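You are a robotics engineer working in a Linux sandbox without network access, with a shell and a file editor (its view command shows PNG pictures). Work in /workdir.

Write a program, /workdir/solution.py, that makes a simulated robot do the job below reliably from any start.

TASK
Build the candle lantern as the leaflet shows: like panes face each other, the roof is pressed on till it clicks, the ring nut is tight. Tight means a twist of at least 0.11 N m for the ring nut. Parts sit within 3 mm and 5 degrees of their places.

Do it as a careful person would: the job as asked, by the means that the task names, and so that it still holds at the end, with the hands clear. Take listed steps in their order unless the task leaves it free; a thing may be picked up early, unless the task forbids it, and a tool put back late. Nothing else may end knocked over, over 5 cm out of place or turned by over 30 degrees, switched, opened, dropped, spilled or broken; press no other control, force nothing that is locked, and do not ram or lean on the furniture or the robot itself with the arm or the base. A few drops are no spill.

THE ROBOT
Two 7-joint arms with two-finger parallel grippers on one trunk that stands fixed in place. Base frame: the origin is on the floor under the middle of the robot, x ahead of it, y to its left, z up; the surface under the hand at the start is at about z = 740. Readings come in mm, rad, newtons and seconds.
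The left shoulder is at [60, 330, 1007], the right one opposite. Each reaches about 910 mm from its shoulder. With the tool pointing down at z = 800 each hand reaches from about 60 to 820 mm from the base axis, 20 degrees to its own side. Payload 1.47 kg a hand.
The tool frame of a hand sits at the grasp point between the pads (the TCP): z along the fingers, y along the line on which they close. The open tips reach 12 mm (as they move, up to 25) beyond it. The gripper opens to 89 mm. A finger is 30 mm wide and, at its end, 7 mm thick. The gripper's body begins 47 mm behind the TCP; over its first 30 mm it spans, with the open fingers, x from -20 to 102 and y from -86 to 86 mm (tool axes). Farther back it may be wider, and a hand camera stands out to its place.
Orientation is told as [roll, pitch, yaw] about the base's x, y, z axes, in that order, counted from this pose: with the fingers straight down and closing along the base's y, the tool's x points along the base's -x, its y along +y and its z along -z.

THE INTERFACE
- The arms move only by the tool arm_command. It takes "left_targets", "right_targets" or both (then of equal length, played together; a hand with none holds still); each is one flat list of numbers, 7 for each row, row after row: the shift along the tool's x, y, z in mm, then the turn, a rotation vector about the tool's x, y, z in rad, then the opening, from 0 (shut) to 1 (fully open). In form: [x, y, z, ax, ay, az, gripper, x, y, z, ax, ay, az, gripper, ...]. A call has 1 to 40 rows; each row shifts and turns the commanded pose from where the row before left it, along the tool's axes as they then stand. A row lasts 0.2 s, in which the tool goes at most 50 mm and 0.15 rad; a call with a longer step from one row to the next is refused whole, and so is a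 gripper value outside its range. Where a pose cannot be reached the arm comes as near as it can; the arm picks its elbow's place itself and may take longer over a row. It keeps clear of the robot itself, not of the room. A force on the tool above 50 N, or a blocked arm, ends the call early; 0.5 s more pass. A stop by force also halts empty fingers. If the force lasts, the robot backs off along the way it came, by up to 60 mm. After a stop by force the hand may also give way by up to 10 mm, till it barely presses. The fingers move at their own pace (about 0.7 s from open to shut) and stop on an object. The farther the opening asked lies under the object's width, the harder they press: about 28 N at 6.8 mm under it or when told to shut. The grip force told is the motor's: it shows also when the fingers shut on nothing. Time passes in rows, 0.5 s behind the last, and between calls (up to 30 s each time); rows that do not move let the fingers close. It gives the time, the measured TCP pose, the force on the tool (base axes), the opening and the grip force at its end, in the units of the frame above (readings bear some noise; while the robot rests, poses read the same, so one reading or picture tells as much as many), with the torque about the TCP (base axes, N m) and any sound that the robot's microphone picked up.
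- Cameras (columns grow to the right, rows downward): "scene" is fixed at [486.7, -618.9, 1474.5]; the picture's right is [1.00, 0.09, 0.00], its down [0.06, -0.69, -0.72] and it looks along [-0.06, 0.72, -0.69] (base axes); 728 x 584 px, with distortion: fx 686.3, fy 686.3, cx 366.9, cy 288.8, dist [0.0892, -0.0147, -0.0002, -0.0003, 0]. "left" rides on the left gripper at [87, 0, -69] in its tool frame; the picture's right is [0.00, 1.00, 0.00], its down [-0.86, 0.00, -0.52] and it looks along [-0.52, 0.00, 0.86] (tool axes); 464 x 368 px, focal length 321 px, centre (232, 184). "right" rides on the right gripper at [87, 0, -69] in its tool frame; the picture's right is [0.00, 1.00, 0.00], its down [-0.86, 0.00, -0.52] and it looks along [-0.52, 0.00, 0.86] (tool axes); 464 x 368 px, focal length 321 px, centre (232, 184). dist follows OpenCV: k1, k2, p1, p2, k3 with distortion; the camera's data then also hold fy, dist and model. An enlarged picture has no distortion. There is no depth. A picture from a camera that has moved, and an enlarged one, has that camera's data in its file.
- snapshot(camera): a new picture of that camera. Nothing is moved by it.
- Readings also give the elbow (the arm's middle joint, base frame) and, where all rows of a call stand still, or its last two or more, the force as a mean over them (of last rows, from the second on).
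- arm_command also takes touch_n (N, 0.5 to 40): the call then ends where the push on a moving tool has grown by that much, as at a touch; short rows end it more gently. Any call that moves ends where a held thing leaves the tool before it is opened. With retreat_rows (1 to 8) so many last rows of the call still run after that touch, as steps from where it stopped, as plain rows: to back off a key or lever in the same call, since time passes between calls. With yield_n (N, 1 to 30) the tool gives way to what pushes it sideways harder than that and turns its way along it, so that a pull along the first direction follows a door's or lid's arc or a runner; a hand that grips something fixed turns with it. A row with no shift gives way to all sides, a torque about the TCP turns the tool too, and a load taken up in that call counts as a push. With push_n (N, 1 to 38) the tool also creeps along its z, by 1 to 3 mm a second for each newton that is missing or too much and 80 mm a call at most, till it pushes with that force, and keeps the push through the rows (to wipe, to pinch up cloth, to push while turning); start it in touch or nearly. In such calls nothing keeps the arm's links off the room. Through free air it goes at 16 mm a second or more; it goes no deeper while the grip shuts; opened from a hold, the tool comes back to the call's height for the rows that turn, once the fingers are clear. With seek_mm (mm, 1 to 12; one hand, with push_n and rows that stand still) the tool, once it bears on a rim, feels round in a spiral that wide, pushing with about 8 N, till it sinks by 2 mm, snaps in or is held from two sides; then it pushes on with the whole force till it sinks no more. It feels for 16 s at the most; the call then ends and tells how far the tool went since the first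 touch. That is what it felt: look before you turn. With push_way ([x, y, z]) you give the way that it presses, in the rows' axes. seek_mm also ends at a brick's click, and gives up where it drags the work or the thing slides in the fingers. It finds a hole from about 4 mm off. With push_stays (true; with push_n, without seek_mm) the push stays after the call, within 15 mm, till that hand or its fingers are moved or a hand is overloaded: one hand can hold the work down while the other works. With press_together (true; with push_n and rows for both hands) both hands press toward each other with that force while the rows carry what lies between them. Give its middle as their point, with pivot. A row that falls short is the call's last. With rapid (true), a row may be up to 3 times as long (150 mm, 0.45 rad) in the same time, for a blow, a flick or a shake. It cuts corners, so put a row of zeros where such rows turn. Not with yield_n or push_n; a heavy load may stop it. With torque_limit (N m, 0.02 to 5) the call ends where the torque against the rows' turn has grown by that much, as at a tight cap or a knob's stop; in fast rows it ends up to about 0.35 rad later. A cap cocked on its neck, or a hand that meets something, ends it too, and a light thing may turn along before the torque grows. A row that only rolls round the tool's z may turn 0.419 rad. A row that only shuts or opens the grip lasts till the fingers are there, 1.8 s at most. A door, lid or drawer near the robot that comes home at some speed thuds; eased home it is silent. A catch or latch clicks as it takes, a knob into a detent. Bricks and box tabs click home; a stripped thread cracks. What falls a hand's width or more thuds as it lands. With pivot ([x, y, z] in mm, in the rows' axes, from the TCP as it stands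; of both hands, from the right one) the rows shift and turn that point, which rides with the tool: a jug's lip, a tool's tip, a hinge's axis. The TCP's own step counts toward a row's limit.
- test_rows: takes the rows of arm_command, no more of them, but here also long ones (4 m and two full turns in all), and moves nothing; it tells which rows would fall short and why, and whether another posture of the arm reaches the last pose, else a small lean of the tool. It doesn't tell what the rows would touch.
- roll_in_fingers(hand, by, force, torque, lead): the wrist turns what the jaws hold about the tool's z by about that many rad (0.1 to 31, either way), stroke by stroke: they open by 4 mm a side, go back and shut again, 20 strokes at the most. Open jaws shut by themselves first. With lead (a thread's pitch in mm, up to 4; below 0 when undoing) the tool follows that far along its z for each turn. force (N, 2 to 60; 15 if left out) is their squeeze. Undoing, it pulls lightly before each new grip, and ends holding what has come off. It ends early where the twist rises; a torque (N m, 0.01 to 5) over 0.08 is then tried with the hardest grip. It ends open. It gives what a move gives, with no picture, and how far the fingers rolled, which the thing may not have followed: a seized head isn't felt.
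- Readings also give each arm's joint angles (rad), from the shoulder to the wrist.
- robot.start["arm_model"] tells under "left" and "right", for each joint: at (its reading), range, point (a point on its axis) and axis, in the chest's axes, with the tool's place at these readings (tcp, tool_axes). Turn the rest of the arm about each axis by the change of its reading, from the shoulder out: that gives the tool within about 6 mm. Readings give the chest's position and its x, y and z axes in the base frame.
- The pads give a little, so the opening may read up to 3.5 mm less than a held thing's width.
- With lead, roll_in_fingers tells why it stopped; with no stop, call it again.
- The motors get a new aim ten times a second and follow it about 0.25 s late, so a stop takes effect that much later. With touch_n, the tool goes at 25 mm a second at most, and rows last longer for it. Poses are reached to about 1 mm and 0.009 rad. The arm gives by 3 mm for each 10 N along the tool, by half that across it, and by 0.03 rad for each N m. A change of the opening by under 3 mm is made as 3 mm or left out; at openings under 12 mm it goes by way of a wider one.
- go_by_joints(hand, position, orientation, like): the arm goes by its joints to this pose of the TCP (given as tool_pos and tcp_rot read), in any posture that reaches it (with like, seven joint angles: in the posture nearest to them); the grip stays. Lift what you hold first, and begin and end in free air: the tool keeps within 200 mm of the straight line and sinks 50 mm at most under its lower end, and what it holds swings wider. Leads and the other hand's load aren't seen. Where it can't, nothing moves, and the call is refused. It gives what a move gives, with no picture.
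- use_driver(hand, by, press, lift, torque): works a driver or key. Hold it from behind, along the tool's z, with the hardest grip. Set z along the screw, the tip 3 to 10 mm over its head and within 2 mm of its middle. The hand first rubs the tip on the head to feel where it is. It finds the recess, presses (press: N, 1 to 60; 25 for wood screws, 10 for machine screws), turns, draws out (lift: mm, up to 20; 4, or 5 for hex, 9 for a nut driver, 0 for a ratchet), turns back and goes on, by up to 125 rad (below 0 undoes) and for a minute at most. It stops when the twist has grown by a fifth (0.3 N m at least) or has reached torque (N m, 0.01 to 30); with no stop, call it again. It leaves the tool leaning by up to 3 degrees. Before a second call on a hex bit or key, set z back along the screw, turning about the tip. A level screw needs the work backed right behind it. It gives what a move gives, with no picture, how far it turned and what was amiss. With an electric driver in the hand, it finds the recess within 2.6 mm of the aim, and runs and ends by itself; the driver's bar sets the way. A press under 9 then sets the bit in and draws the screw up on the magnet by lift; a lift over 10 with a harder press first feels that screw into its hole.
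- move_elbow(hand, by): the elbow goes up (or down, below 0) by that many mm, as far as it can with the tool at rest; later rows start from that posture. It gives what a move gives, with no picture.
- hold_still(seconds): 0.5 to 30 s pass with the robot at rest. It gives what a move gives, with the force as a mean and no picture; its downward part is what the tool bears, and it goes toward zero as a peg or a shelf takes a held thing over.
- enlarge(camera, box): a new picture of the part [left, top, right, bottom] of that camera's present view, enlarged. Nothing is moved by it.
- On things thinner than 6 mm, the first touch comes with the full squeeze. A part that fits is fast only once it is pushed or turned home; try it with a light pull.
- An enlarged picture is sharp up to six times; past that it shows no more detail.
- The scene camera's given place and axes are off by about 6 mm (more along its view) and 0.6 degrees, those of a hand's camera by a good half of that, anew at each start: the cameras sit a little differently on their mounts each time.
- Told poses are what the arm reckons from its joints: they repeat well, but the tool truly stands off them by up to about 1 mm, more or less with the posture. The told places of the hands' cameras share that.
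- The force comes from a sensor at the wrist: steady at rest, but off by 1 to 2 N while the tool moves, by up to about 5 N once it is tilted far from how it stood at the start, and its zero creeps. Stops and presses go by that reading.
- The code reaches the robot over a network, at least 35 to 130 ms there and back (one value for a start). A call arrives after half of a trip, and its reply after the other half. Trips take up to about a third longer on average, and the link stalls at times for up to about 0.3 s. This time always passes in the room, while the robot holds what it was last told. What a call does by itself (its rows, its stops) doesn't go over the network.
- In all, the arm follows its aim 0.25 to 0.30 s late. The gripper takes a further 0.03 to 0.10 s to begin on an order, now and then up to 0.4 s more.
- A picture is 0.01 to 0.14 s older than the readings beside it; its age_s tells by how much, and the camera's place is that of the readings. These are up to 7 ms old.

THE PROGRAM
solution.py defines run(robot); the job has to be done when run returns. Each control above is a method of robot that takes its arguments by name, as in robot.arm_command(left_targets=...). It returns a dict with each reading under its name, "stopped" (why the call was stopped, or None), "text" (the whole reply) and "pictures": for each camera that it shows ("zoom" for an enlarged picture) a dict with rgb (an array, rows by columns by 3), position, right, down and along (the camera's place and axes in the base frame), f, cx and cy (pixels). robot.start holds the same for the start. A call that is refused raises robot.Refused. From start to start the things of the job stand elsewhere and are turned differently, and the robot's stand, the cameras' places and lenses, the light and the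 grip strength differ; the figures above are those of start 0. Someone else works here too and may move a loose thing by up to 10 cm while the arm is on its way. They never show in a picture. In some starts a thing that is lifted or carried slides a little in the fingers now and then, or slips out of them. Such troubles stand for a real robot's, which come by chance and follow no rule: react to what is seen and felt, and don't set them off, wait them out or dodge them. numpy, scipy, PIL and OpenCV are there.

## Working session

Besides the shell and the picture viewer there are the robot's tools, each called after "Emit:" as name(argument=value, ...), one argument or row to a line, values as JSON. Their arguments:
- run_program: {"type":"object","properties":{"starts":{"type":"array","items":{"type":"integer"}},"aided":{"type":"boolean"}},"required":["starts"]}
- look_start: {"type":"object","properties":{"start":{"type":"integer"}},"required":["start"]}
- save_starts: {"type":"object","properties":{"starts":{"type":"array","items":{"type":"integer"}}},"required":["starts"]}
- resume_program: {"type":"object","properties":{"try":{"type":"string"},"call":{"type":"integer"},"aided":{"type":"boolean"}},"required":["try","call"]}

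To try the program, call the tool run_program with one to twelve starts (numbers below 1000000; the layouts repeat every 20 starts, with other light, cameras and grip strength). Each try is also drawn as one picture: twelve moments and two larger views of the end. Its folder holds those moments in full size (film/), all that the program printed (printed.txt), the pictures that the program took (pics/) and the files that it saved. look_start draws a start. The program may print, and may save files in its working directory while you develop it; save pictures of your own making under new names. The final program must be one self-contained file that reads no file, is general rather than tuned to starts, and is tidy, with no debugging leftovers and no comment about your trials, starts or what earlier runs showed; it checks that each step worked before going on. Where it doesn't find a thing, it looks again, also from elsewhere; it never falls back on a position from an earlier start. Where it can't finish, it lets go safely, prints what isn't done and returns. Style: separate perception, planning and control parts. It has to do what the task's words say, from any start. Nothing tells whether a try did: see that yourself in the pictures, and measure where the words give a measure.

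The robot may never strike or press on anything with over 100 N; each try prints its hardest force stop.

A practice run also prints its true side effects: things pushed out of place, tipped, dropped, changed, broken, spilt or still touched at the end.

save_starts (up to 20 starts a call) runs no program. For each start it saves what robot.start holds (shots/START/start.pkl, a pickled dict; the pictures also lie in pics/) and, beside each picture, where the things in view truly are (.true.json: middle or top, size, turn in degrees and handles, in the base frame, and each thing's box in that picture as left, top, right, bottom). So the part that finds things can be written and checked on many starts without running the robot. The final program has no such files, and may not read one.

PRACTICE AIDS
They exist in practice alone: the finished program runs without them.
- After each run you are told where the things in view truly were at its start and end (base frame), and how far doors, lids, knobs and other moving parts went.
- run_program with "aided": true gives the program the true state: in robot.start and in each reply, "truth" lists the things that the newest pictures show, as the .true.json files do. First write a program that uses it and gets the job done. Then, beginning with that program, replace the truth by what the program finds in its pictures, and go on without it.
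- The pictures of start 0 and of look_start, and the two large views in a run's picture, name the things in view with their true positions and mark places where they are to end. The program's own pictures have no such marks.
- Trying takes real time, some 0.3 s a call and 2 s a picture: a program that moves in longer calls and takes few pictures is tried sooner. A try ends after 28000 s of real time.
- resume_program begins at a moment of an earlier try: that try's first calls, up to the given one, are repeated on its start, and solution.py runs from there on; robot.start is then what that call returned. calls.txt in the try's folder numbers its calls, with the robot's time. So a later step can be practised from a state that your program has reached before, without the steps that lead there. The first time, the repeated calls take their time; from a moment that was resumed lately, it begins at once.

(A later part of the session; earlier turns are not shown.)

```bash
cd /workdir && cat src/c_vision.py
```

```text
# ======================================================================================
# Perception: pictures, colours, and fitting a shape's outline to a picture
# ======================================================================================

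CAMERA_TILT = 0.54323
CAMERA_MOUNT = pose((86.6, 0, -69.5), np.column_stack([Y, turn(-CAMERA_TILT * Y) @ -X, turn(-CAMERA_TILT * Y) @ Z]))
PICTURE_SIZE = np.array([464, 368])

Fit = namedtuple("Fit", "pose quality count")


def ramp(value, zero, one):
    return np.clip((value - zero) / (one - zero), 0, 1)


def log_colours(rgb):
    """Redness, yellowness and brightness, as log ratios that shading leaves alone."""
    log = np.log(rgb + 12.0)
    return log[..., 0] - log[..., 1], log[..., 1] - log[..., 2], log.mean(-1)


def commonest_tint(rgb):
    """Redness and yellowness of the surface that fills most of a picture."""
    tints = np.column_stack([channel.ravel() for channel in log_colours(cv2.blur(rgb, (5, 5))[::3, ::3])[:2]])
    counts, reds, yellows = np.histogram2d(*tints.T, bins=np.arange(-0.2, 0.6, 0.01))
    counts[:, yellows[:-1] < 0.09] = 0
    red, yellow = np.unravel_index(cv2.GaussianBlur(counts, (0, 0), 1.0).argmax(), counts.shape)
    near = np.linalg.norm(tints - (reds[red], yellows[yellow]), axis=1) < 0.04
    return np.median(tints[near], axis=0)


def disc(radius):
    return cv2.getStructuringElement(cv2.MORPH_ELLIPSE, (2 * int(radius) + 1,) * 2)


def hulls(pixels, solid):
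    """For each convex piece, the indices of the corners that form its outline."""
    return [start + cv2.convexHull(pixels[start:end].astype(np.float32), returnPoints=False)[:, 0]
            for start, end in solid.spans]


def paint(pixels, solid, shape):
    mask = np.zeros(shape, np.uint8)
    for hull in hulls(pixels, solid):
        cv2.fillConvexPoly(mask, np.round(np.clip(pixels[hull], -2e4, 2e4) * 16).astype(np.int32), 1, cv2.LINE_8, 4)
    return mask


class Picture:
    """A picture with its camera's pose; `hidden` marks what the hand's own fingers cover."""

    def __init__(self, shot, tool, mount, width, tint):
        self.rgb = cv2.GaussianBlur(shot["rgb"].astype(np.float32), (0, 0), 0.8)
        self.shape = self.rgb.shape[:2]
        self.focal = shot["f"]
        self.centre = np.array([shot["cx"], shot["cy"]]) - 0.5
        self.tool, self.camera, self.width, self.tint = tool, tool @ mount, width, tint

    def project(self, points):
        seen = carry(inverse(self.camera), points)
        return self.focal * seen[:, :2] / np.maximum(seen[:, 2:], 5.0) + self.centre

    def on_level(self, pixels, z):
        pixels = np.atleast_2d(pixels)
        rays = np.column_stack([(pixels - self.centre) / self.focal, np.ones(len(pixels))]) @ self.camera[:3, :3].T
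        return self.camera[:3, 3] + rays * (z - self.camera[2, 3]) / np.minimum(rays[:, 2:], -0.05)

    def scale(self, point):
        """Pixels per mm at a point."""
        return self.focal / max(carry(inverse(self.camera), point)[2], 20.0)

    def silhouette(self, solid, at):
        return paint(self.project(carry(at, solid.points)), solid, self.shape)

    @cached_property
    def hidden(self):
        fingers = Solid(finger_tips(self.width).pieces + finger_roots(self.width).pieces)
        return cv2.dilate(self.silhouette(fingers, self.tool), disc(2 + self.focal / 250))

    @cached_property
    def colours(self):
        """Redness, yellowness and brightness, counted from the table's."""
        red, yellow, bright = log_colours(self.rgb)
        red, yellow = red - self.tint[0], yellow - self.tint[1]
        table = (np.hypot(red, yellow) < 0.05).astype(np.float32)
        usual = np.median(bright[table > 0]) if table.mean() > 0.02 else np.percentile(bright, 85)
        size = (int(self.focal / 4),) * 2
        local = (cv2.blur(table * bright, size) + 0.02 * usual) / (cv2.blur(table, size) + 0.02)
        return red, yellow, bright - local

    def likeness(self, colour):
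        """For each pixel, from 0 to 1, how well it has the named colour."""
        red, yellow, bright = self.colours
        hue, strength = np.degrees(np.arctan2(yellow, red)), np.hypot(red, yellow)

        def tinted(low, high, least):
            return ramp(hue, low - 4, low + 4) * ramp(hue, high + 4, high - 4) * ramp(strength, 0.7 * least, 1.3 * least)

        if colour == "dark":
            return np.maximum(ramp(yellow, -0.06, -0.12) * ramp(bright, -0.05, -0.25),
                              ramp(bright, -0.7, -1.0) * ramp(yellow, 0.12, 0.04))
        if colour == "pale":
            return ramp(bright - 4 * yellow, 0.15, 0.35) * ramp(bright, -0.45, -0.25) * ramp(strength, 0.3, 0.22)
        if colour == "table":
            return ramp(strength, 0.075, 0.045) * ramp(bright, -0.7, -0.5)
        return tinted(*{"brass": (61, 100, 0.27), "copper": (10, 50, 0.28), "orange": (30, 62, 0.42),
                        "green": (100, 170, 0.25), "rack": (5, 170, 0.09)}[colour])

    def contrast(self, colour):
        """A picture that is higher on things of that colour than on what lies round them."""
        if colour == "dark":
            return -self.rgb.mean(2) / 100
        red, yellow, bright = self.colours
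        return {"pale": 0.5 * bright - 3 * np.abs(yellow + 0.12), "brass": yellow, "copper": red, "green": yellow - red,
                "orange": red + yellow, "rack": np.hypot(red, yellow) - 0.3 * bright}[colour].astype(np.float32)


def outline(picture, solid, at, hidden):
    """Evenly spaced points of the solid's visible outline: their place on the solid, pixel and normal."""
    pixels = picture.project(carry(at, solid.points))
    points, normals = [], []
    for start in hulls(pixels, solid):
        end = np.roll(start, -1)
        sides = pixels[end] - pixels[start]
        lengths = np.linalg.norm(sides, axis=1) + 1e-9
        passed = np.r_[0, np.cumsum(lengths)]
        marks = np.arange(2.0, min(passed[-1], 8000), 4.0)
        side = np.searchsorted(passed, marks) - 1
        share = ((marks - passed[side]) / lengths[side])[:, None]
        points.append(solid.points[start[side]] * (1 - share) + solid.points[end[side]] * share)
        normals.append(sides[side][:, ::-1] * (1, -1) / lengths[side, None])
    points, normals = np.vstack(points), np.vstack(normals)
    spots = picture.project(carry(at, points))
    size = np.array(picture.shape[::-1])
    covered = paint(pixels, solid, picture.shape)
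    keep = np.all((spots > 4) & (spots < size - 5), axis=1)
    for mask, reach in ((hidden, 0), (hidden, 3), (covered, 1.5), (covered, 4)):
        column, row = np.clip(np.round(spots + reach * normals).astype(int), 0, size - 1).T
        keep &= mask[row, column] == 0
    return points[keep], spots[keep], normals[keep]


def nearest_edges(image, spots, normals, reach):
    """Along each normal, the offset and strength of the best edge. A grey image has to fall outward."""
    steps = np.arange(-reach - 1, reach + 1.01, 0.5)
    grid = (spots[:, None] + steps[:, None] * normals[:, None]).astype(np.float32)
    profiles = cv2.remap(image, grid[..., 0], grid[..., 1], cv2.INTER_CUBIC, borderMode=cv2.BORDER_REPLICATE)
    falls = profiles[:, :-2] - profiles[:, 2:]
    if falls.ndim == 3:
        falls = np.linalg.norm(falls, axis=2) / 170
    steps = steps[1:-1]
    best = (falls * np.exp(-0.5 * (steps / reach) ** 2))[:, 1:-1].argmax(1) + 1
    before, peak, after = (falls[np.arange(len(best)), best + k] for k in (-1, 0, 1))
    offsets = steps[best] + 0.5 * np.clip(0.5 * (before - after) / np.minimum(before - 2 * peak + after, -1e-9), -1, 1)
    return offsets, peak


def fit_outlines(sightings, at, colour, spread, reach, about=None, tolerance=0.35):
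    """Moves a pose till the outline lies on the pictures' edges.

    sightings: (picture, solid, hidden mask) triples. spread: how far the pose may be off along and about
    the axes of `about`. reach: how far (mm) to search for edges. The quality is the share of the outline
    that ends within `tolerance` (mm) of an edge.
    """
    about = pose(at[:3, 3]) if about is None else about
    relative, spread = inverse(about) @ at, np.maximum(spread, 1e-6)
    contrasts = [picture.contrast(colour) for picture, _, _ in sightings]
    change, quality, count = np.zeros(6), 0.0, 0
    reaches = [reach, reach, reach / 2, reach / 4, reach / 8, 0, 0, 0]
    for reach in reaches:
        at = about @ pose(change[:3], turn(change[3:])) @ relative
        slopes, offsets, widths, good = [], [], [], []
        for (picture, solid, hidden), contrast in zip(sightings, contrasts):
            points, spots, normals = outline(picture, solid, at, hidden)
            if len(points) == 0:
                continue
            scale = picture.scale(carry(at, points.mean(0)))
            search = max(reach * scale, 2.5)
            offset, strength = nearest_edges(contrast if reach or colour == "dark" else picture.rgb, spots, normals, search)
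            points = carry(at, points)
            seen = carry(inverse(picture.camera), points)
            pull = np.column_stack([normals, -np.sum(normals * seen[:, :2], 1) / seen[:, 2]]) * picture.focal / seen[:, 2:]
            pull = pull @ picture.camera[:3, :3].T @ about[:3, :3]
            arms = carry(inverse(about), points) - change[:3]
            sharp = strength > 0.012
            slopes.append(np.hstack([pull, np.cross(arms, pull)])[sharp])
            offsets.append(offset[sharp])
            widths.append(np.full(sharp.sum(), search / 4))
            good.append(sharp & (np.abs(offset) < np.clip(tolerance * scale, 0.8, 1.8)))
        if sum(map(len, offsets)) < 8:
            return Fit(at, 0.0, 0)
        slopes, offsets, widths, good = map(np.concatenate, (slopes, offsets, widths, good))
        step = np.zeros(6)
        for _ in range(6):
            weights = 1 / (1 + ((offsets - slopes @ step) / widths) ** 2) / (2 * widths) ** 2
            step = np.linalg.solve(slopes.T @ (slopes * weights[:, None]) + np.diag(spread ** -2.0),
                                   slopes.T @ (weights * offsets) - change / spread ** 2)
        change, quality, count = change + step, good.mean(), len(good)
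    return Fit(about @ pose(change[:3], turn(change[3:])) @ relative, quality, count)


def calibrate(shots):
    """Finds where a hand's camera really sits from (picture data, opening) pairs that show its fingers."""
    mount, widths, quality = CAMERA_MOUNT, [width for _, width in shots], 0.0

    def sighting(shot, width):
        picture = Picture(shot, np.eye(4), mount, width, None)
        return picture, finger_tips(width), picture.silhouette(finger_roots(width), np.eye(4))

    for reach in (7.0, 2.5, 0.6, 0.6):
        sightings = [sighting(shot, width) for (shot, _), width in zip(shots, widths)]
        spread = (3, 3, 3, 0.006, 0.006, 0.006)
        fit = fit_outlines(sightings, np.eye(4), "dark", spread, reach, about=mount, tolerance=0.1)
        mount, quality = inverse(fit.pose) @ mount, fit.quality
        if reach < 3:
            for told in {width for _, width in shots}:
                same = [k for k, (_, width) in enumerate(shots) if width == told]
                correction = opening_error([sighting(shots[k][0], widths[k]) for k in same])
                for k in same:
                    widths[k] = min(widths[k] + correction, told + 0.8)
    return Fit(mount, quality, fit.count)


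def opening_error(sightings):
    """By how much the fingers stand wider than their pictures were drawn."""
    slopes, offsets = [], []
    for picture, tips, hidden in sightings:
        points, spots, normals = outline(picture, tips, np.eye(4), hidden)
        if len(points):
            advance = (finger_advance(picture.width + 0.1) - finger_advance(picture.width)) / 0.1
            wider = points + np.outer(np.sign(points[:, 1]) / 2, Y) + advance * Z
            slopes.append(np.sum((picture.project(wider) - spots) * normals, 1))
            offsets.append(nearest_edges(picture.contrast("dark"), spots, normals, 3.0)[0])
    slopes, offsets = np.concatenate(slopes), np.concatenate(offsets)
    telling = np.abs(slopes) > 1.0
    return float(np.median(offsets[telling] / slopes[telling])) if telling.any() else 0.0


# ======================================================================================
# Perception: finding things on the table
# ======================================================================================

def blobs(mask, least):
    """Masks of the connected patches of at least that many pixels, largest first."""
    _, labels, stats, _ = cv2.connectedComponentsWithStats(mask.astype(np.uint8))
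    areas = stats[:, cv2.CC_STAT_AREA]
    return [labels == k for k in np.argsort(-areas) if k and areas[k] >= least]


def pixels_of(mask):
    return np.argwhere(mask)[:, ::-1]


def filled(mask):
    result = np.zeros(mask.shape, np.uint8)
    if mask.any():
        cv2.fillConvexPoly(result, cv2.convexHull(pixels_of(mask).astype(np.int32)), 1)
    return result


def table_patches(picture):
    table = cv2.morphologyEx((picture.likeness("table") > 0.5).astype(np.uint8), cv2.MORPH_OPEN, disc(3))
    return blobs(table & (1 - picture.hidden), 2500)


def paper_patches(picture):
    """Light grey patches too large to be the candle that lie beyond the table's near edge."""
    table = np.any(table_patches(picture) or [np.zeros(picture.shape, bool)], axis=0)
    if not table.any():
        return []
    red, yellow, bright = log_colours(picture.rgb)
    paper = (yellow - picture.tint[1] < -0.065) & (bright > np.median(bright[table]) - 0.2)
    paper = cv2.morphologyEx(paper.astype(np.uint8) & (1 - picture.hidden), cv2.MORPH_OPEN, disc(1))
    near_edge = picture.on_level(pixels_of(table)[::7], TABLE)[:, 0].min()
    spots = [(patch, picture.on_level(pixels_of(patch), TABLE + 54))
             for patch in blobs(cv2.morphologyEx(paper, cv2.MORPH_CLOSE, disc(2)), 400)]
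    return [patch for patch, spot in spots if np.ptp(spot, axis=0).max() > 95 and spot[:, 0].min() > near_edge + 60]


def search_area(picture):
    """The part of a picture that shows the table top, without the leaflet's drawings."""
    area = filled(np.any(table_patches(picture) or [np.zeros(picture.shape, bool)], axis=0))
    for patch in paper_patches(picture):
        area &= 1 - filled(patch)
    return area


def agreement(picture, likeness, solid, at):
    """How well colour fills the silhouette and stops at its rim, and which share of it is in view."""
    inside = picture.silhouette(solid, at)
    if inside.sum() < 20:
        return 0.0, 0.0
    pixels = picture.project(carry(at, solid.points))
    whole = cv2.contourArea(cv2.convexHull(pixels.astype(np.float32)))
    rim = cv2.dilate(inside, disc(max(2, 5 * picture.scale(at[:3, 3])))) & (1 - inside) & (1 - picture.hidden)
    seen = inside & (1 - picture.hidden)
    if seen.sum() < 20 or rim.sum() < 10:
        return 0.0, 0.0
    share = seen.sum() / inside.sum() * min(1.0, filled(inside).sum() / whole)
    return likeness[seen > 0].mean() - likeness[rim > 0].mean(), share


def slide_into_place(picture, likeness, solid, at, reach):
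    """Slides a silhouette over the picture by up to `reach` mm; gives the best score and its pose."""
    middle = carry(at, solid.middle)
    scale = picture.scale(middle)
    rim, reach = int(max(2, 5 * scale)), int(reach * scale) + 1
    pixels = picture.project(carry(at, solid.points))
    corner = np.floor(pixels.min(0)).astype(int) - rim - 1
    size = np.ceil(pixels.max(0)).astype(int) - corner + rim + 2
    if size.max() > 900:
        return -1.0, at
    inside = paint(pixels - corner, solid, tuple(size[::-1])).astype(np.float32)
    around = cv2.dilate(inside, disc(rim)) - inside
    vote = ((2 * likeness - 1) * (1 - picture.hidden)).astype(np.float32)
    window = cv2.warpAffine(vote, np.c_[np.eye(2), reach - corner], tuple(map(int, size + 2 * reach)))
    scores = cv2.matchTemplate(window, inside / inside.sum() - around / around.sum(), cv2.TM_CCORR) / 2
    _, best, _, spot = cv2.minMaxLoc(scores)
    target = picture.on_level(picture.project([middle]) + np.array(spot) - reach, middle[2])[0]
    return best, shifted(at, target - middle)


def search(pictures, solid, colour, rest, symmetry, areas):
    """The poses on the table in which a shape best explains the pictures, as (score, pose), best first."""
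    likenesses = [picture.likeness(colour) for picture in pictures]
    yaws = np.arange(0, symmetry, np.radians(10)) if symmetry else [0.0]
    middle = carry(rest, solid.middle)
    size = np.ptp(solid.points, axis=0)
    found = []
    for picture, likeness, area in zip(pictures, likenesses, areas):
        least = 0.12 * np.prod(np.sort(size)[1:]) * picture.scale(picture.on_level(picture.centre, TABLE)[0]) ** 2
        for patch in blobs((likeness > 0.5) & (area > 0) & (picture.hidden == 0), least)[:6]:
            x, y, _ = picture.on_level(pixels_of(patch).mean(0), TABLE + middle[2])[0]
            reach = 0.3 * size.max() + 0.3 * np.ptp(picture.on_level(pixels_of(patch), TABLE + middle[2]), axis=0).max()
            starts = [upright(x, y, TABLE, yaw) @ pose((-middle[0], -middle[1], 0)) @ rest for yaw in yaws]
            slid = sorted((slide_into_place(picture, likeness, solid, at, reach) for at in starts), key=lambda s: -s[0])
            for _, at in slid[:3]:
                spot = pose(carry(at, solid.middle))
                at = max((slide_into_place(picture, likeness, solid, spot @ pose(axes=turn(yaw * Z)) @ inverse(spot) @ at, 8)
                          for yaw in ((-0.06, 0, 0.06) if symmetry else (0,))), key=lambda s: s[0])[1]
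                scores, shares = np.transpose([agreement(*view, solid, at) for view in zip(pictures, likenesses)])
                if shares.max() > 0.45:
                    found.append((np.average(scores, weights=shares ** 3) * min(1.0, 0.6 + shares.sum() / 2), at))
    return sorted(found, key=lambda s: -s[0])


def find_leaflet(pictures):
    """The leaning board as (solid, pose), from its lower edge; what is not seen of its width is added on both sides."""
    rims = [np.zeros((0, 2))]
    for picture in pictures:
        table = picture.likeness("table") > 0.5
        for patch in paper_patches(picture):
            rim = (cv2.dilate(filled(patch), disc(2)) > filled(patch)) & table
            rims.append(picture.on_level(pixels_of(rim), TABLE)[:, :2])
    rim = np.vstack(rims)
    if len(rim) < 60:
        return None

    def edge(yaw):
        along, across = (rim @ turn(yaw * Z)[:2, :2]).T
        offset = np.percentile(across, 10)
        return yaw, offset, along[np.abs(across - offset) < 5]

    yaw, offset, along = max(map(edge, np.radians(np.arange(-130, -50))), key=lambda found: len(found[2]))
    half = max(215.0, 425.0 - np.ptp(along) / 2)
    board = Solid([loft((-half, half, 0, 193, 0), (-half, half, 131, 137, 266))])
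    return board, upright(0, 0, TABLE, yaw) @ pose(((along.min() + along.max()) / 2, offset, 0))


def panes_in_rack(pictures, rack):
    """(colour, pose) for each slot of the rack that holds a pane."""
    slots = [rack @ pose((0, y, RACK_FLOOR)) for y in RACK_SLOTS]
    votes, weights = np.zeros((len(slots), 2)), np.zeros(len(slots))
    upper = Solid([block(-36, 36, -1.5, 1.5, 25, 90)])
    for picture in pictures:
        likenesses = [picture.likeness(colour) for colour in ("orange", "green")]
        covers = [picture.silhouette(PANE, slot) for slot in slots]
        for k, slot in enumerate(slots):
            others = np.any(covers[:k] + covers[k + 1:], axis=0)
            own = (picture.silhouette(upper, slot) > 0) & ~others & (picture.hidden == 0)
            votes[k] += [likeness[own].sum() for likeness in likenesses]
            weights[k] += own.sum()
    return [(("orange", "green")[vote.argmax()], slot) for vote, weight, slot in zip(votes, weights, slots)
            if vote.max() > 0.3 * weight > 0]
```

```bash
cd /workdir && cat src/d_bench.py
```

```text
# ======================================================================================
# Perception: the hands' cameras, and what is known to stand where
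# ======================================================================================

GOOD_FIT = 0.55


class Eye:
    """The camera on one hand."""

    def __init__(self, link, arm):
        self.link, self.arm = link, arm
        self.lens = link.robot.start["pictures"][arm.hand]
        self.mount, self.tint = CAMERA_MOUNT, None

    def shoot(self, box=None):
        if box is None:
            return self.link.call("snapshot", camera=self.arm.hand)["pictures"][self.arm.hand]
        return self.link.call("enlarge", camera=self.arm.hand, box=[int(edge) for edge in box])["pictures"]["zoom"]

    def look(self, box=None):
        shot = self.shoot(box)
        left, _, right = np.linalg.svd(np.column_stack([shot["right"], shot["down"], shot["along"]]))
        tool = pose(self.arm.read("tool_pos"), left @ right @ CAMERA_MOUNT[:3, :3].T)
        if self.tint is None:
            self.tint = commonest_tint(shot["rgb"].astype(np.float32))
        return Picture(shot, tool, self.mount, self.arm.width, self.tint)

    def look_at(self, solid, at, margin):
        """An enlarged picture of a shape with `margin` mm round it."""
        seen = carry(inverse(self.arm.measured() @ self.mount), carry(at, solid.points))
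        scales = self.lens["f"] / np.maximum(seen[:, 2:], 20.0)
        pixels = seen[:, :2] * scales + (self.lens["cx"], self.lens["cy"])
        low = np.clip((pixels - margin * scales).min(0), 0, PICTURE_SIZE)
        high = np.clip((pixels + margin * scales).max(0), 0, PICTURE_SIZE)
        size = PICTURE_SIZE * np.clip(((high - low) / PICTURE_SIZE).max(), 1 / 6, 1)
        corner = np.clip((low + high - size) / 2, 0, PICTURE_SIZE - size)
        return self.look(None if size[0] > 420 else [*corner, *(corner + size)])


class Thing:
    def __init__(self, kind, at):
        self.kind, self.pose = kind, at

    @property
    def body(self):
        return self.kind.solid, self.pose

    @property
    def middle(self):
        return carry(self.pose, self.kind.solid.middle)

    @property
    def lying(self):
        return tilt_of(self.pose) > 0.8


class Bench:
    """The frame with the parts built into it, the loose parts, the rack and the leaflet."""

    def __init__(self):
        self.frame = self.rack = self.leaflet = None
        self.loose = []
        self.built = []
        self.table = np.zeros((0, 2))

    def wanted(self):
        """Names of the parts still to be built in."""
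        return ORDER[len(self.built):]

    def lantern(self):
        """The frame and its parts as (solid, pose) pairs."""
        if self.frame is None:
            return []
        parts = [(kind.solid, self.frame.pose @ seat) for kind, seat in self.built]
        return [self.frame.body] + parts + [(STUD, at) for solid, at in parts if solid is ROOF]

    def shell(self):
        """The lantern's dark outer shape as it now is."""
        roof = [carry(seat, piece) for kind, seat in self.built if kind.solid is ROOF for piece in ROOF.pieces]
        return Solid(FRAME.pieces + roof + [loft(square(47, 12), square(47, 104))]) if roof else FRAME

    def surroundings(self, *without):
        """All but the lantern, as (solid, pose) pairs."""
        things = [thing for thing in self.loose + [self.rack] if thing and thing not in without]
        return [thing.body for thing in things] + ([self.leaflet] if self.leaflet else [])

    def bodies(self, *without):
        return self.lantern() + self.surroundings(*without)

    def loose_ones(self, name):
        return [thing for thing in self.loose if thing.kind.name == name]


def cover(picture, bodies):
    """What the fingers and the given (solid, pose) pairs take up in a picture."""
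    mask = np.zeros(picture.shape, np.uint8)
    for solid, at in bodies:
        mask |= picture.silhouette(solid, at)
    return picture.hidden | cv2.dilate(mask, disc(1 + picture.focal / 200))


def in_front_of(picture, body, bodies):
    """Those of the bodies that stand nearer to the camera than the given one."""
    def distance(solid, at):
        return np.linalg.norm((carry(at, solid.middle) - picture.camera[:3, 3])[:2])
    return [other for other in bodies if distance(*other) < distance(*body)]


def find_things(pictures, kinds, known):
    """The best places for the kinds such that no two share a place, nor one of the `known` bodies'."""
    areas = [search_area(picture) for picture in pictures]

    def overlap(a, b):
        return any(solid.distance(carry(inverse(at) @ other_at, [other.middle]))[0] < 3
                   for (solid, at), (other, other_at) in ((a, b), (b, a)))

    choices = []
    for kind in kinds:
        candidates = []
        for score, at in search(pictures, kind.solid, kind.colour, kind.rest, kind.symmetry, areas):
            taken = known + [thing.body for _, thing in candidates]
            if score > 0.3 and len(candidates) < 3 and not any(overlap((kind.solid, at), body) for body in taken):
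                candidates.append((score, Thing(kind, at)))
        choices.append(candidates + [(0.0, None)])
    things = [thing for candidates in choices for _, thing in candidates if thing]
    clashes = {pair for pair in itertools.combinations(things, 2) if overlap(pair[0].body, pair[1].body)}
    best = max((choice for choice in itertools.product(*choices)
                if clashes.isdisjoint(itertools.combinations([thing for _, thing in choice], 2))),
               key=lambda choice: sum(score for score, _ in choice))
    return {thing.kind.name: thing for _, thing in best if thing}


def lantern_in_place(pictures, bench):
    """Whether wide pictures show the lantern where it was last measured."""
    sightings = [(picture, bench.shell(), picture.hidden) for picture in pictures]
    fit = fit_outlines(sightings, bench.frame.pose, "dark", (3, 3, 1, 0, 0, 0.05), 4.0, tolerance=1.5)
    return fit.quality > 0.5 and apart(fit.pose, bench.frame.pose)[0] < 6


def read_bench(pictures, bench):
    """Finds everything anew in wide pictures of the table. Tells whether nothing is missing."""
    wanted = bench.wanted()
    kinds = [KINDS[name] for name in ["rack"] + wanted if KINDS[name].solid is not PANE]
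    standing = bench.frame is not None and lantern_in_place(pictures, bench)
    found = find_things(pictures, kinds + ([] if standing else [KINDS["frame"]._replace(solid=bench.shell())]),
                        bench.lantern() if standing else [])
    frame, bench.rack = found.pop("frame", None), found.pop("rack", None)
    if frame:
        turned = 0.0 if bench.frame is None else yaw_of(bench.frame.pose) - yaw_of(frame.pose)
        bench.frame = Thing(KINDS["frame"], frame.pose @ upright(0, 0, 0, turned - wrap(turned, np.pi / 2)))
    panes = panes_in_rack(pictures, bench.rack.pose) if bench.rack else []
    bench.loose = list(found.values()) + [Thing(KINDS[f"{colour} pane"], at) for colour, at in panes]
    bench.leaflet = bench.leaflet or find_leaflet(pictures)
    things = [thing for thing in bench.loose + [bench.frame, bench.rack] if thing]
    bench.table = np.vstack([bench.table] + [carry(thing.pose, thing.kind.solid.points)[:, :2] for thing in things])
    return bool((standing or frame) and bench.rack) and sorted(thing.kind.name for thing in bench.loose) == sorted(wanted)


def measure_thing(eye, thing, others):
    """Fits a part in a close picture of the place where it is expected."""
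    solid, colour = thing.kind.solid, thing.kind.colour
    picture = eye.look_at(solid, thing.pose, 14)
    score, at = slide_into_place(picture, picture.likeness(colour), solid, thing.pose, 9)
    if score < 0.25:
        return Fit(thing.pose, 0.0, 0)
    in_slot = [(Solid([block(-44, 44, -4, 4, -2, 20)]), at)] if solid is PANE and not thing.lying else []
    hidden = cover(picture, in_front_of(picture, thing.body, others) + in_slot)
    spread = (5, 5, 0.7, 0, 0, 0.15 if thing.kind.symmetry or thing.lying else 0)
    return fit_outlines([(picture, solid, hidden)], at, colour, spread, 3.0, about=pose(carry(at, solid.middle)))


def measure_pane_in_hand(eye, kind, in_hand):
    """A held pane is seen edge-on, as a stripe; where that ends tells how far the pane has slid down."""
    heights = np.arange(-45, 30, 0.5)
    lines = [np.column_stack([np.full(len(heights), -40.5), np.full(len(heights), y), heights]) for y in (0, -4, 4)]
    picture = eye.look_at(Solid(lines), eye.arm.measured() @ in_hand, 4)
    contrast = picture.contrast(kind.colour)
    spots = np.array([picture.project(carry(picture.tool @ in_hand, line)) for line in lines], np.float32)
    middle, left, right = cv2.remap(contrast, spots[..., 0], spots[..., 1], cv2.INTER_LINEAR, borderMode=cv2.BORDER_REPLICATE)
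    stripe = np.clip(middle - (left + right) / 2, 0, 0.4) / 0.4
    score, end = max((stripe[(heights > end) & (heights < end + 12)].mean() - stripe[heights < end].mean(), end)
                     for end in heights[16:-24])
    drop = 3.0 - end
    return Fit(shifted(in_hand, drop * Z) if abs(drop) > 2.5 else in_hand, score, len(heights))


def measure_in_hand(eye, kind, in_hand):
    """Fits a held part, which may have slid or turned between the pads. The pose is in the tool frame."""
    if kind.solid is PANE:
        return measure_pane_in_hand(eye, kind, in_hand)
    picture = eye.look_at(kind.solid, eye.arm.measured() @ in_hand, 14)
    spread = (1, 0.1, 3, 0, 0.02, 0.05 if kind.solid is ROOF else 0)

    def fit(down, tilt):
        start = picture.tool @ pose(down * Z, turn(tilt * Y)) @ in_hand
        return fit_outlines([(picture, kind.solid, picture.hidden)], start, kind.colour, spread, 3.0, about=picture.tool)

    best = fit(0, 0)
    if best.quality < 0.75:
        best = max([best] + [fit(down, tilt) for down in (0, 5, 10) for tilt in (-0.07, 0, 0.07)], key=lambda fit: fit.quality)
    return best._replace(pose=inverse(picture.tool) @ best.pose)


def measure_lantern(eye, bench, held, reach):
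    """Fits the outline of the frame, and of the roof once that is on, past the `held` bodies."""
    frame, solid = bench.frame.pose, bench.shell()
    picture = eye.look_at(solid, frame, 10 + reach)
    parts = [(kind.solid, frame @ seat) for kind, seat in bench.built if kind.solid not in (PANE, ROOF)]
    hidden = cover(picture, held + parts + in_front_of(picture, bench.frame.body, bench.surroundings()))
    return fit_outlines([(picture, solid, hidden)], frame, "dark", (reach, reach, 0.7, 0, 0, reach / 50), reach)


def measure_stud(eye, bench):
    """Places the lantern by the roof's stud, seen from nearly straight above, where its height hardly matters."""
    kind, seat = bench.built[-1]
    frame = bench.frame.pose
    stud = Solid([lathe((3, 156 if kind.solid is ROOF else 168), (3, 175.2), (2.3, 176), sides=20)])
    picture = eye.look_at(stud, frame, 12 if kind.solid is ROOF else 30)
    if kind.solid is ROOF:
        _, frame = slide_into_place(picture, picture.likeness("brass"), stud, frame, 9)
        return fit_outlines([(picture, stud, picture.hidden)], frame, "brass", (3, 3, 0, 0, 0, 0), 1.5)
    _, cowl = slide_into_place(picture, picture.likeness(kind.colour), COWL, frame @ seat, 9)
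    rough = fit_outlines([(picture, COWL, picture.hidden)], cowl, kind.colour, (3, 3, 1.5, 0, 0, 0), 3.0)
    under_cowl = rough.pose @ inverse(seat)
    fine = fit_outlines([(picture, stud, picture.hidden)], under_cowl, "brass", (0.8, 0.8, 0, 0, 0, 0), 1.2)
    found = fine.pose if fine.quality > GOOD_FIT else under_cowl
    return rough._replace(pose=shifted(frame, (found - frame)[:3, 3] * (1, 1, 0)))
```

```bash
cd /workdir && cat src/e_plan.py
```

```text
# ======================================================================================
# Planning: grasps, seats, clearance and routes
# ======================================================================================

# Width between the pads, opening on approach, heights of the finger tips above the part's lowest point (the deepest
# grasp first), for a lying part the point on its axis over which the hand stands, by how much the width may turn
# out less, and, once one is chosen, the tool's pose in the part's frame.
Grasp = namedtuple("Grasp", "width opening tips along give on_part", defaults=[0.0, 4.0, None])
GRASPS = {CUP: Grasp(40.1, 58.0, [9.5]), CANDLE: Grasp(34.0, 52.0, [29.0]), PANE: Grasp(3.0, 16.0, [54.0, 70.0], give=1.5),
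          ROOF: Grasp(44.0, 64.0, [36.0]), COWL: Grasp(56.1, 72.0, [1.8]), NUT: Grasp(6.2, 30.0, [20.0], give=3.0)}
SIDE_GRASPS = {NUT: Grasp(22.0, 38.0, [2.0], -4.0)}

# Heights of a part's foot in the frame: when it is home, and where it may first meet something on its way in.
Seat = namedtuple("Seat", "home mouth")
SEATS = {CUP: Seat(6.5, 11.8), CANDLE: Seat(9.0, 34.5), PANE: Seat(11.8, 108.0),
         ROOF: Seat(100.0, 108.0), COWL: Seat(156.0, 176.0), NUT: Seat(168.0, 176.0)}
PANE_OFFSET = 46.05
QUARTERS = np.arange(4) * np.pi / 2
CARRY_HEIGHT = 122.0
LOOKING = pose(-80 * Z)
LIFTED = pose(-(CARRY_HEIGHT + 8) * Z)

Plan = namedtuple("Plan", "thing picker grasp builder seat room")


def hover_height(kind):
    """Height of a carried part's foot when it arrives over the frame."""
    return max(SEATS[kind.solid].mouth, 108.0) + 25.0


def stand_off(kind):
    """The step from over the seat to where the hand looks at it: for the stud, the camera goes straight above."""
    return pose((-55 if kind.solid in (COWL, NUT) else 0, 0, 0))


def coming_in(kind):
    """The steps from the hand's last pose in the frame to those it has to reach coming and going."""
    above = pose(-max(hover_height(kind) - SEATS[kind.solid].home, 65.0 if kind.solid is ROOF else 48.0) * Z)
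    return [above, above @ stand_off(kind)]


def cloud(points):
    """Points all over the box that holds the given ones."""
    low, high = points.min(0), points.max(0)
    spacing = max(9.0, (high - low).min() / 5)
    grid = np.array(list(itertools.product(*(np.linspace(a, b, 2 + int((b - a) / spacing)) for a, b in zip(low, high)))))
    return grid[np.any((grid == low) | (grid == high), axis=1)]


def hand_pieces(opening):
    """Bounds of the fingers, the knuckles, the body, the camera on its strut, the box on the back and the wrist."""
    knuckle = 55 + 0.36 * opening
    return finger_tips(opening).pieces + finger_roots(opening).pieces + [
        block(-20, 20, -knuckle, knuckle, -77, -42), block(-34, 36, -55, 55, -170, -77),
        block(74, 108, -17, 17, -96, -60), block(30, 80, -8, 8, -125, -80), block(-56, -30, -17, 17, -117, -80),
        block(-55, 55, -55, 55, -280, -170)]


@cache
def hand_cloud(opening):
    return np.vstack([cloud(piece) for piece in hand_pieces(opening)])


def clearance(points, bodies, least=60.0):
    """The least distance between the points and the (solid, pose) pairs, as far as it is under `least`."""
    for solid, at in bodies:
        local = carry(inverse(at), points)
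        near = np.all((local > solid.points.min(0) - least) & (local < solid.points.max(0) + least), axis=1)
        if near.any():
            least = max(min(least, solid.distance(local[near]).min()), 0.0)
    return least


def from_above(thing, grasp, point, heading, tips, lean=0.0):
    """The grasp over a point, at that heading, with the tips that high on the part and the hand leant toward its camera."""
    height = carry(thing.pose, thing.kind.solid.points)[:, 2].min() + tips + 13 * np.sin(lean)
    tool = tool_pose((point[0], point[1], height), heading, -lean * Y) @ pose((-20 * lean, 0, -finger_reach(grasp.width)))
    return grasp._replace(on_part=inverse(thing.pose) @ tool)


def grasps_of(thing):
    """The grasps after which a part can be built in. A lying one gets its top on the camera's side."""
    grasp, axis = (SIDE_GRASPS if thing.lying else GRASPS)[thing.kind.solid], thing.pose[:3, 2]
    headings = ([np.arctan2(-axis[1], -axis[0])] if thing.lying else
                yaw_of(thing.pose) + np.arange(0, 2 * np.pi, thing.kind.symmetry or np.pi / 12))
    return [from_above(thing, grasp, thing.pose[:3, 3] + grasp.along * axis, heading, tips)
            for tips in grasp.tips for heading in headings]


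def rough_grasps_of(thing):
    """Grasps from any side that will do to move a lying part, which may turn as the fingers close."""
    points, grasps = carry(thing.pose, thing.kind.solid.points), []
    usual = SIDE_GRASPS[thing.kind.solid]
    for heading in np.arange(0, 2 * np.pi, np.pi / 12):
        seen = points @ turn(heading * Z)
        width, middle = np.ptp(seen[:, 1]).round(), turn(heading * Z) @ (seen.min(0) + seen.max(0)) / 2
        grasp = Grasp(width, width + 14, usual.tips, give=width - usual.width + 4)
        grasps += [from_above(thing, grasp, middle, heading, usual.tips[0], lean) for lean in (0.0, 0.17, 0.34)]
    return [grasp for grasp in grasps if grasp.opening < FULL_OPENING]


def pose_in_hand(kind):
    """Where an upright part sits in the tool frame when it was taken as planned."""
    grasp = GRASPS[kind.solid]
    return inverse(tool_pose((grasp.tips[0] + finger_reach(grasp.width)) * Z, 0.0))


def between_pads(kind, in_hand):
    """A part's pose in the tool frame once the pads have closed on it, centred and, if upright, counted from the usual yaw."""
    axes = in_hand[:3, :3]
    if axes[2, 2] < -0.7:
        yaw = yaw_of(inverse(pose_in_hand(kind)) @ in_hand)
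        axes = pose_in_hand(kind)[:3, :3] @ turn((wrap(yaw, np.pi / 2) if kind.solid is ROOF else 0.0) * Z)
    return pose(in_hand[:3, 3] * (1, 0, 1), axes)


def seats_of(kind, bench, arm):
    """The poses in the frame in which a part may end; the nut's leaves the wrist all its room for screwing."""
    home = SEATS[kind.solid].home
    if kind.solid is NUT:
        heading = arm.bearing(bench.frame.pose) + arm.side * 3.1 + 2.0
        return [upright(0, 0, home, heading - yaw_of(bench.frame.pose))]
    if kind.solid is not PANE:
        return [upright(0, 0, home, yaw) for yaw in QUARTERS]
    sides = [turn(yaw * Z) @ Y * PANE_OFFSET for yaw in QUARTERS]
    panes = [(other, seat[:2, 3]) for other, seat in bench.built if other.solid is PANE]

    def free(side):
        """Like panes face each other, unlike ones are neighbours."""
        gaps = [(other is kind, np.linalg.norm(side[:2] - place)) for other, place in panes]
        return all(gap > 80 if alike else 40 < gap < 80 for alike, gap in gaps)

    return [upright(side[0], side[1], home, yaw + flip) for side, yaw in zip(sides, QUARTERS) if free(side)
            for flip in (0, np.pi)]


def room_for(tool, opening, bodies):
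    return clearance(carry(tool, hand_cloud(opening)), bodies)


def merit(arm, tool, steps, opening, bodies):
    """Room round the hand counts most, then an easy posture. The poses those steps away have to be in reach too."""
    stretch, wound = max(arm.stretch(tool @ step) for step in steps), arm.wrist_turn(tool)
    if stretch > arm.REACH or not 0.15 < wound < 5.6:
        return -np.inf
    room = room_for(tool, opening, bodies)
    return min(room, 8) * 4 + min(room, 22) - 1.5 * abs(wound - 1.2) - stretch / 60 - max(stretch - 660, 0) / 6


def best_of(options):
    """The few best of some (merit, option) pairs, without those that are out of reach."""
    return sorted((entry for entry in options if np.isfinite(entry[0])), key=lambda entry: -entry[0])[:3]


def picks_for(arm, thing, grasps, bodies):
    """(merit, grasp) for the best ways in which an arm takes a part; a deep and straight grasp counts for more."""
    tools = [thing.pose @ grasp.on_part for grasp in grasps]
    deepest = min(tool[2, 3] for tool in tools)
    return best_of((merit(arm, tool, [LIFTED], grasp.opening, bodies) - (tool[2, 3] - deepest) - 35 * abs(tool[2, 0]), grasp)
                   for tool, grasp in zip(tools, grasps))


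def plans_for(arms, bench, thing, instead_of=None):
    """(merit, plan) for the ways to build a part in, best first. A lying part changes hands to get upright."""
    kind, plans = thing.kind, []
    bodies, surroundings = bench.bodies(thing, instead_of), bench.surroundings(thing, instead_of)
    for picker, other in (arms, arms[::-1]):
        builder = other if thing.lying else picker
        places = best_of((merit(builder, bench.frame.pose @ seat @ inverse(pose_in_hand(kind)), coming_in(kind),
                                GRASPS[kind.solid].opening, surroundings), seat) for seat in seats_of(kind, bench, builder))
        for first, grasp in picks_for(picker, thing, grasps_of(thing), bodies):
            room = room_for(thing.pose @ grasp.on_part, grasp.opening, bodies)
            plans += [(first + second, Plan(thing, picker, grasp, builder, seat, room)) for second, seat in places]
    return sorted(plans, key=lambda entry: -entry[0])


def free_spot(arms, bench, thing):
    """The middle of a bare patch of table, well within both arms' reach, that has room for a part and a hand."""
    hull = ConvexHull(bench.table).equations
    radius = np.linalg.norm(np.ptp(carry(thing.pose, thing.kind.solid.points)[:, :2], axis=0)) / 2
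    spots = [np.array((x, y, TABLE + 10)) for x in range(240, 660, 20) for y in range(-300, 301, 20)
             if (hull @ (x, y, 1)).max() < -radius]

    def worth(spot):
        room = clearance(spot[None], bench.bodies(thing)) - radius
        return min(room, 15) * 10 + min(room, 50) - max(arm.stretch(pose(spot)) for arm in arms) / 5

    return max(spots, key=worth, default=thing.middle)


def plan_relay(arms, bench, thing):
    """(arm, grasp, new pose) to move a part that cannot well be built in from where it is, or None."""
    grasps = grasps_of(thing) + (rough_grasps_of(thing) if thing.lying else [])
    spot, bodies, options = free_spot(arms, bench, thing), bench.bodies(thing), []
    picks = [(arm, *pick) for arm in arms for pick in picks_for(arm, thing, grasps, bodies)]
    for yaw in np.arange(8) * np.pi / 4:
        at = upright(spot[0], spot[1], 0, yaw) @ pose(-thing.middle * (1, 1, 0)) @ thing.pose
        for onward, _ in plans_for(arms, bench, Thing(thing.kind, at), instead_of=thing)[:1]:
            options += [(first + merit(arm, at @ grasp.on_part, [LIFTED], grasp.opening, bodies) + onward, (arm, grasp, at))
                        for arm, first, grasp in picks]
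    return next((relay for _, relay in best_of(options)), None)


def resting_place(arms, bench, hold):
    """Where to put a held part away: back where it was found, or upright on a free spot."""
    if hold.origin is not None:
        return hold.origin
    x, y, _ = free_spot(arms, bench, Thing(hold.kind, np.eye(4)))
    return upright(x, y, TABLE)


def meeting_pose(giver):
    """Where a hand holds out a lying part, its top pointing up and toward the other hand."""
    return tool_pose((400, 0, 990), giver.side * np.pi / 2, (0, 0.916, 0))


def taking_over(taker, hold):
    """The tool pose that takes a held-out part upright, clear of the hand that holds it."""
    kind = hold.kind
    giver = [(Solid([piece]), hold.arm.measured()) for piece in hand_pieces(hold.grasp.width)]
    tools = [hold.pose @ upright(0, 0, 0, yaw) @ inverse(pose_in_hand(kind)) for yaw in QUARTERS[::2 if kind.symmetry else 1]]
    return max(tools, key=lambda tool: merit(taker, tool, [LOOKING], GRASPS[kind.solid].opening, giver))


def route(arm, goal, opening, bodies):
    """Waypoints up, across and down to the goal; the way across clears any loose thing, and the given bodies."""
    start = arm.aim
    cargo = [carry(arm.hold.in_hand, cloud(arm.hold.kind.solid.points))] if arm.hold else []
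    points = np.vstack([hand_cloud(opening)] + cargo)
    level = shifted(goal, (start[2, 3] - goal[2, 3]) * Z)
    swept = np.vstack([carry(at, points) for at in arm.arc(level) + arm.trace([level], 40.0, 0.4)]) - start[2, 3] * Z

    def room(height):
        return clearance(swept + height * Z, bodies, 25.0)

    lowest = max(TABLE + CARRY_HEIGHT - swept[:, 2].min(), min(start[2, 3], goal[2, 3]))
    heights = np.arange(lowest, max(lowest, 1100) + 1, 5.0)
    height = next((height for height in heights if room(height) > 20), None) or max(heights, key=room)
    return [shifted(at, max(height - at[2, 3], 0) * Z) for at in (start, goal)] + [goal]
```

```bash
cd /workdir && cat src/f_arm.py
```

```text
# ======================================================================================
# Control: the arms
# ======================================================================================

class Setback(Exception):
    """A step did not work out; the message says what was seen or felt."""


class Link:
    """The line to the robot; keeps the newest readings and the sounds heard."""

    def __init__(self, robot):
        self.robot = robot
        self.reading = robot.start
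        self.sounds = []

    def call(self, control, **arguments):
        try:
            reply = getattr(self.robot, control)(**arguments)
        except self.robot.Refused as refusal:
            raise Setback(f"the robot refused {control}: {refusal}") from refusal
        if "left_tool_pos" in reply:
            self.reading = reply
        self.sounds += [reply["heard"]] if reply.get("heard") else []
        return reply


class Hold:
    """A part in a hand: its pose in the tool frame, and the pose in which this hand found it on the table."""

    def __init__(self, arm, kind, grasp, in_hand, origin):
        self.arm, self.kind, self.grasp, self.origin = arm, kind, grasp, origin
        self.in_hand = between_pads(kind, in_hand)

    @property
    def pose(self):
        return self.arm.measured() @ self.in_hand

    @property
    def firm(self):
        """Whether the fingers stand as wide as the part is."""
        return -self.grasp.give < self.arm.width - self.grasp.width < 2

    def tool_for(self, at):
        return at @ inverse(self.in_hand)

    def measure(self):
        fit = measure_in_hand(self.arm.eye, self.kind, self.in_hand)
        if fit.quality > 0.4:
            self.in_hand = fit.pose


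class Arm:
    """Moves one hand through poses. The robot's rows are relative, so the commanded pose is kept here."""
    REACH = 728.0
    WRIST = np.array([0.0, 0.0, -300.0])
    STIFFNESS = np.array([4.0, 4.0, 2.2])

    def __init__(self, link, hand):
        self.link, self.hand = link, hand
        self.side = 1 if hand == "left" else -1
        self.shoulder = np.add(link.reading["chest position"], link.reading["arm_model"][hand]["point"][0])
        self.aim = self.measured()
        self.heading = heading_and_lean(self.aim)[0]
        self.opening = FULL_OPENING
        self.hold = None
        self.eye = Eye(link, self)
        self.tare()

    # ---- readings

    def read(self, name):
        return self.link.reading[f"{self.hand}_{name}"]

    def measured(self):
        return pose(self.read("tool_pos"), Rotation.from_euler("xyz", self.read("tcp_rot")).as_matrix() @ TOOL_DOWN)

    @property
    def width(self):
        return self.read("grip_width")

    def tare(self):
        self.unloaded = np.r_[self.read("contact_force"), self.read("ft_torque")]

    def load(self):
        """Force and torque on the tool beyond those in free air."""
        return np.r_[self.read("contact_force"), self.read("ft_torque")] - self.unloaded

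    # ---- what the arm can do

    def bearing(self, tool):
        """The direction from the shoulder to the wrist, seen from above."""
        offset = carry(tool, self.WRIST) - self.shoulder
        return np.arctan2(offset[1], offset[0])

    def stretch(self, tool):
        """Distance from the shoulder to the wrist."""
        return np.linalg.norm(carry(tool, self.WRIST) - self.shoulder)

    def wrist_turn(self, tool):
        """How far the wrist is wound up from its stop at this pose, roughly."""
        return 2.7 + wrap(self.side * (heading_and_lean(tool)[0] - self.bearing(tool)) - 2.7)

    def arc(self, goal):
        """About where a move by the joints leads: the wrist goes round the shoulder, and the hand swings on it."""
        def polar(tool, heading):
            x, y, z = carry(tool, self.WRIST) - self.shoulder
            return np.hypot(x, y), np.arctan2(y, x), z, heading, *heading_and_lean(tool)[1]

        ends = polar(self.aim, self.heading), polar(goal, self.bearing(goal) + self.side * self.wrist_turn(goal))
        return [tool_pose(self.shoulder + turn(bearing * Z) @ (radius, 0, z), heading, lean) @ pose(-self.WRIST)
                for radius, bearing, z, heading, *lean in np.linspace(*ends, 24)]

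    def trace(self, goals, step, swing):
        """Poses along straight moves through the goals, turning the way round that spares the wrist its stop."""
        poses, heading = [self.aim], self.heading
        for goal in goals:
            start, lean = poses[-1][:3, 3], heading_and_lean(poses[-1])[1]
            way, leaning = goal[:3, 3] - start, heading_and_lean(goal)[1] - lean
            turning = self.bearing(goal) + self.side * self.wrist_turn(goal) - heading
            if abs(wrap(turning)) < 0.3 and np.linalg.norm(way[:2]) < 100:
                turning = wrap(turning)
            count = int(np.ceil(max(np.linalg.norm(way) / step, (abs(turning) + np.linalg.norm(leaning)) / swing, 1e-3)))
            poses += [tool_pose(start + share * way, heading + share * turning, lean + share * leaning)
                      for share in np.arange(1, count + 1) / count]
            heading += turning
        return poses[1:]

    def rows(self, poses):
        """Rows through the poses, rounded as the robot rounds them, and the poses that these lead to."""
        targets, reached = [], [self.aim]
        for goal in poses:
            change = inverse(reached[-1]) @ goal
            shift, swing = change[:3, 3].round(1), turn_vector(change).round(4)
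            targets += [*shift.tolist(), *swing.tolist(), min(1.0, self.opening / FULL_OPENING)]
            reached.append(reached[-1] @ pose(shift, turn(swing)))
        return {f"{self.hand}_targets": targets}, reached[1:]

    def can_reach(self, goal):
        targets, _ = self.rows(self.trace([goal], 250.0, 0.8))
        text = self.link.call("test_rows", **targets)["text"]
        return "fall short" not in text or "another posture of the arm reaches" in text

    # ---- moving

    def retarget(self, aim):
        self.aim = aim
        self.heading += wrap(heading_and_lean(aim)[0] - self.heading)

    def play(self, poses, **options):
        """Goes through poses, one a row. Returns why that ended early, or None."""
        for first in range(0, len(poses), 40):
            targets, rows = self.rows(poses[first:first + 40])
            reply = self.link.call("arm_command", **targets, **options)
            reason = reply["stopped"] or ("the arm fell short" if "short by" in reply["text"] else None)
            if reason:
                here = self.measured()
                rows = rows[:1 + int(np.argmin([sum(np.multiply(apart(row, here), (1, 50))) for row in rows]))] + [here]
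            for row in rows:
                self.retarget(row)
            if reason:
                return self.heed(reason)
        return None

    @staticmethod
    def heed(reason):
        if "left the tool" in reason:
            raise Setback("the part slipped out of the fingers")
        return reason

    def arrive(self, reason):
        """Ends a move through free air, for which any reason to stop is a setback."""
        if reason:
            raise Setback(f"the {self.hand} hand was stopped on its way ({self.heed(reason)})")
        self.tare()
        distance, angle = apart(self.aim, self.measured())
        if distance > 1.5 or angle > 0.015:
            self.retarget(self.measured())

    def move(self, *goals, step=45.0, swing=0.14, opening=None):
        """Moves through free air."""
        if opening is not None:
            self.opening = opening
        self.arrive(self.play(self.trace(goals, step, swing) + [goals[-1]]))

    def pinpoint(self, goal, point, tolerance):
        """Brings a point of the tool over its place in the goal.

        The arm steps by whole millimetres from where it stands, so it comes in anew till it happens to end close.
        """
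        self.move(goal, step=20.0)
        for attempt in range(5):
            error = carry(self.measured(), point) - carry(goal, point)
            if np.linalg.norm(error[:2]) < tolerance + 0.06 * attempt:
                break
            self.retarget(shifted(self.aim, 0.5 * error))
            self.move(shifted(goal, turn(2.4 * attempt * Z) @ (4.5, 0, 3.5)), goal)

    def feel(self, goal, force, step):
        """Moves toward a pose till the push has grown by `force`. Tells whether something was met."""
        start, way = self.aim, goal[:3, 3] - self.aim[:3, 3]
        reason = self.play(self.trace([goal], step, 0.05), touch_n=force)
        if reason and "row's line" in reason:
            self.retarget(shifted(start, way * (way @ (self.aim - start)[:3, 3]) / (way @ way + 1e-9)))
        return reason is not None

    def press(self, force, until=lambda: False):
        """Bears down, a little more at a time, till the push is `force` or `until` holds."""
        for _ in range(25):
            missing = force - self.load()[2]
            if missing < 0.5 or until():
                break
            deeper = shifted(self.aim, -np.clip(missing / self.STIFFNESS[2], 1.0, 3.0) * Z)
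            self.play(self.trace([deeper], 1.5, 0.05) + [deeper])

    def relax(self, force=2.5):
        """Gives way till the hand bears on nothing with more than that force."""
        for _ in range(5):
            if np.linalg.norm(self.load()[:3]) < force:
                break
            easier = shifted(self.aim, self.load()[:3] / self.STIFFNESS)
            self.play(self.trace([easier], 5.0, 0.05) + [easier])
        self.retarget(self.measured())

    def held_down(self):
        """Pulls up lightly, and tells whether that is resisted."""
        start = self.measured()[2, 3]
        for _ in range(10):
            if self.load()[2] < -2.2 or self.measured()[2, 3] > start + 3.5:
                break
            self.play([shifted(self.aim, 1.5 * Z)] * 2)
        return self.load()[2] < -2.2

    def seek(self, force):
        """Feels round in a spiral for the hole or peg that the held part has missed."""
        self.play([self.aim] * 5, push_n=force, seek_mm=5.0)
        self.retarget(self.measured())
        self.relax()

    def spin(self, angle, axis, swing, pitch=0.0, **options):
        """Turns clockwise about the vertical through `axis`, sinking by `pitch` mm a turn. Tells whether it was stopped."""
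        angles = np.linspace(0, angle, 1 + int(np.ceil(abs(angle) / swing)))[1:]
        poses = [upright(axis[0], axis[1], -pitch * a / (2 * np.pi), -a) @ pose((-axis[0], -axis[1], 0)) @ self.aim for a in angles]
        return self.play(poses + poses[-1:], **options) is not None

    def grip(self, opening):
        self.opening = opening
        self.play([self.aim] * 2)

    def swing(self, goal):
        """Goes to a pose by the joints, into a posture with the elbow up. Long straight moves would let it drift outward."""
        orientation = Rotation.from_matrix(goal[:3, :3] @ TOOL_DOWN).as_euler("xyz")
        like = [-self.side * self.bearing(goal), 0.0, 0.0, 2.0, 0.0, 1.2, self.wrist_turn(goal) - np.pi]
        try:
            reply = self.link.call("go_by_joints", hand=self.hand, position=goal[:3, 3].tolist(),
                                   orientation=orientation.tolist(), like=[float(angle) for angle in like])
        except Setback:
            return self.move(goal, step=30.0)
        self.heading = self.bearing(self.measured()) + self.side * (self.read("joint angles")[6] + np.pi)
        self.retarget(self.measured() if reply["stopped"] else goal)
        self.arrive(reply["stopped"])
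```

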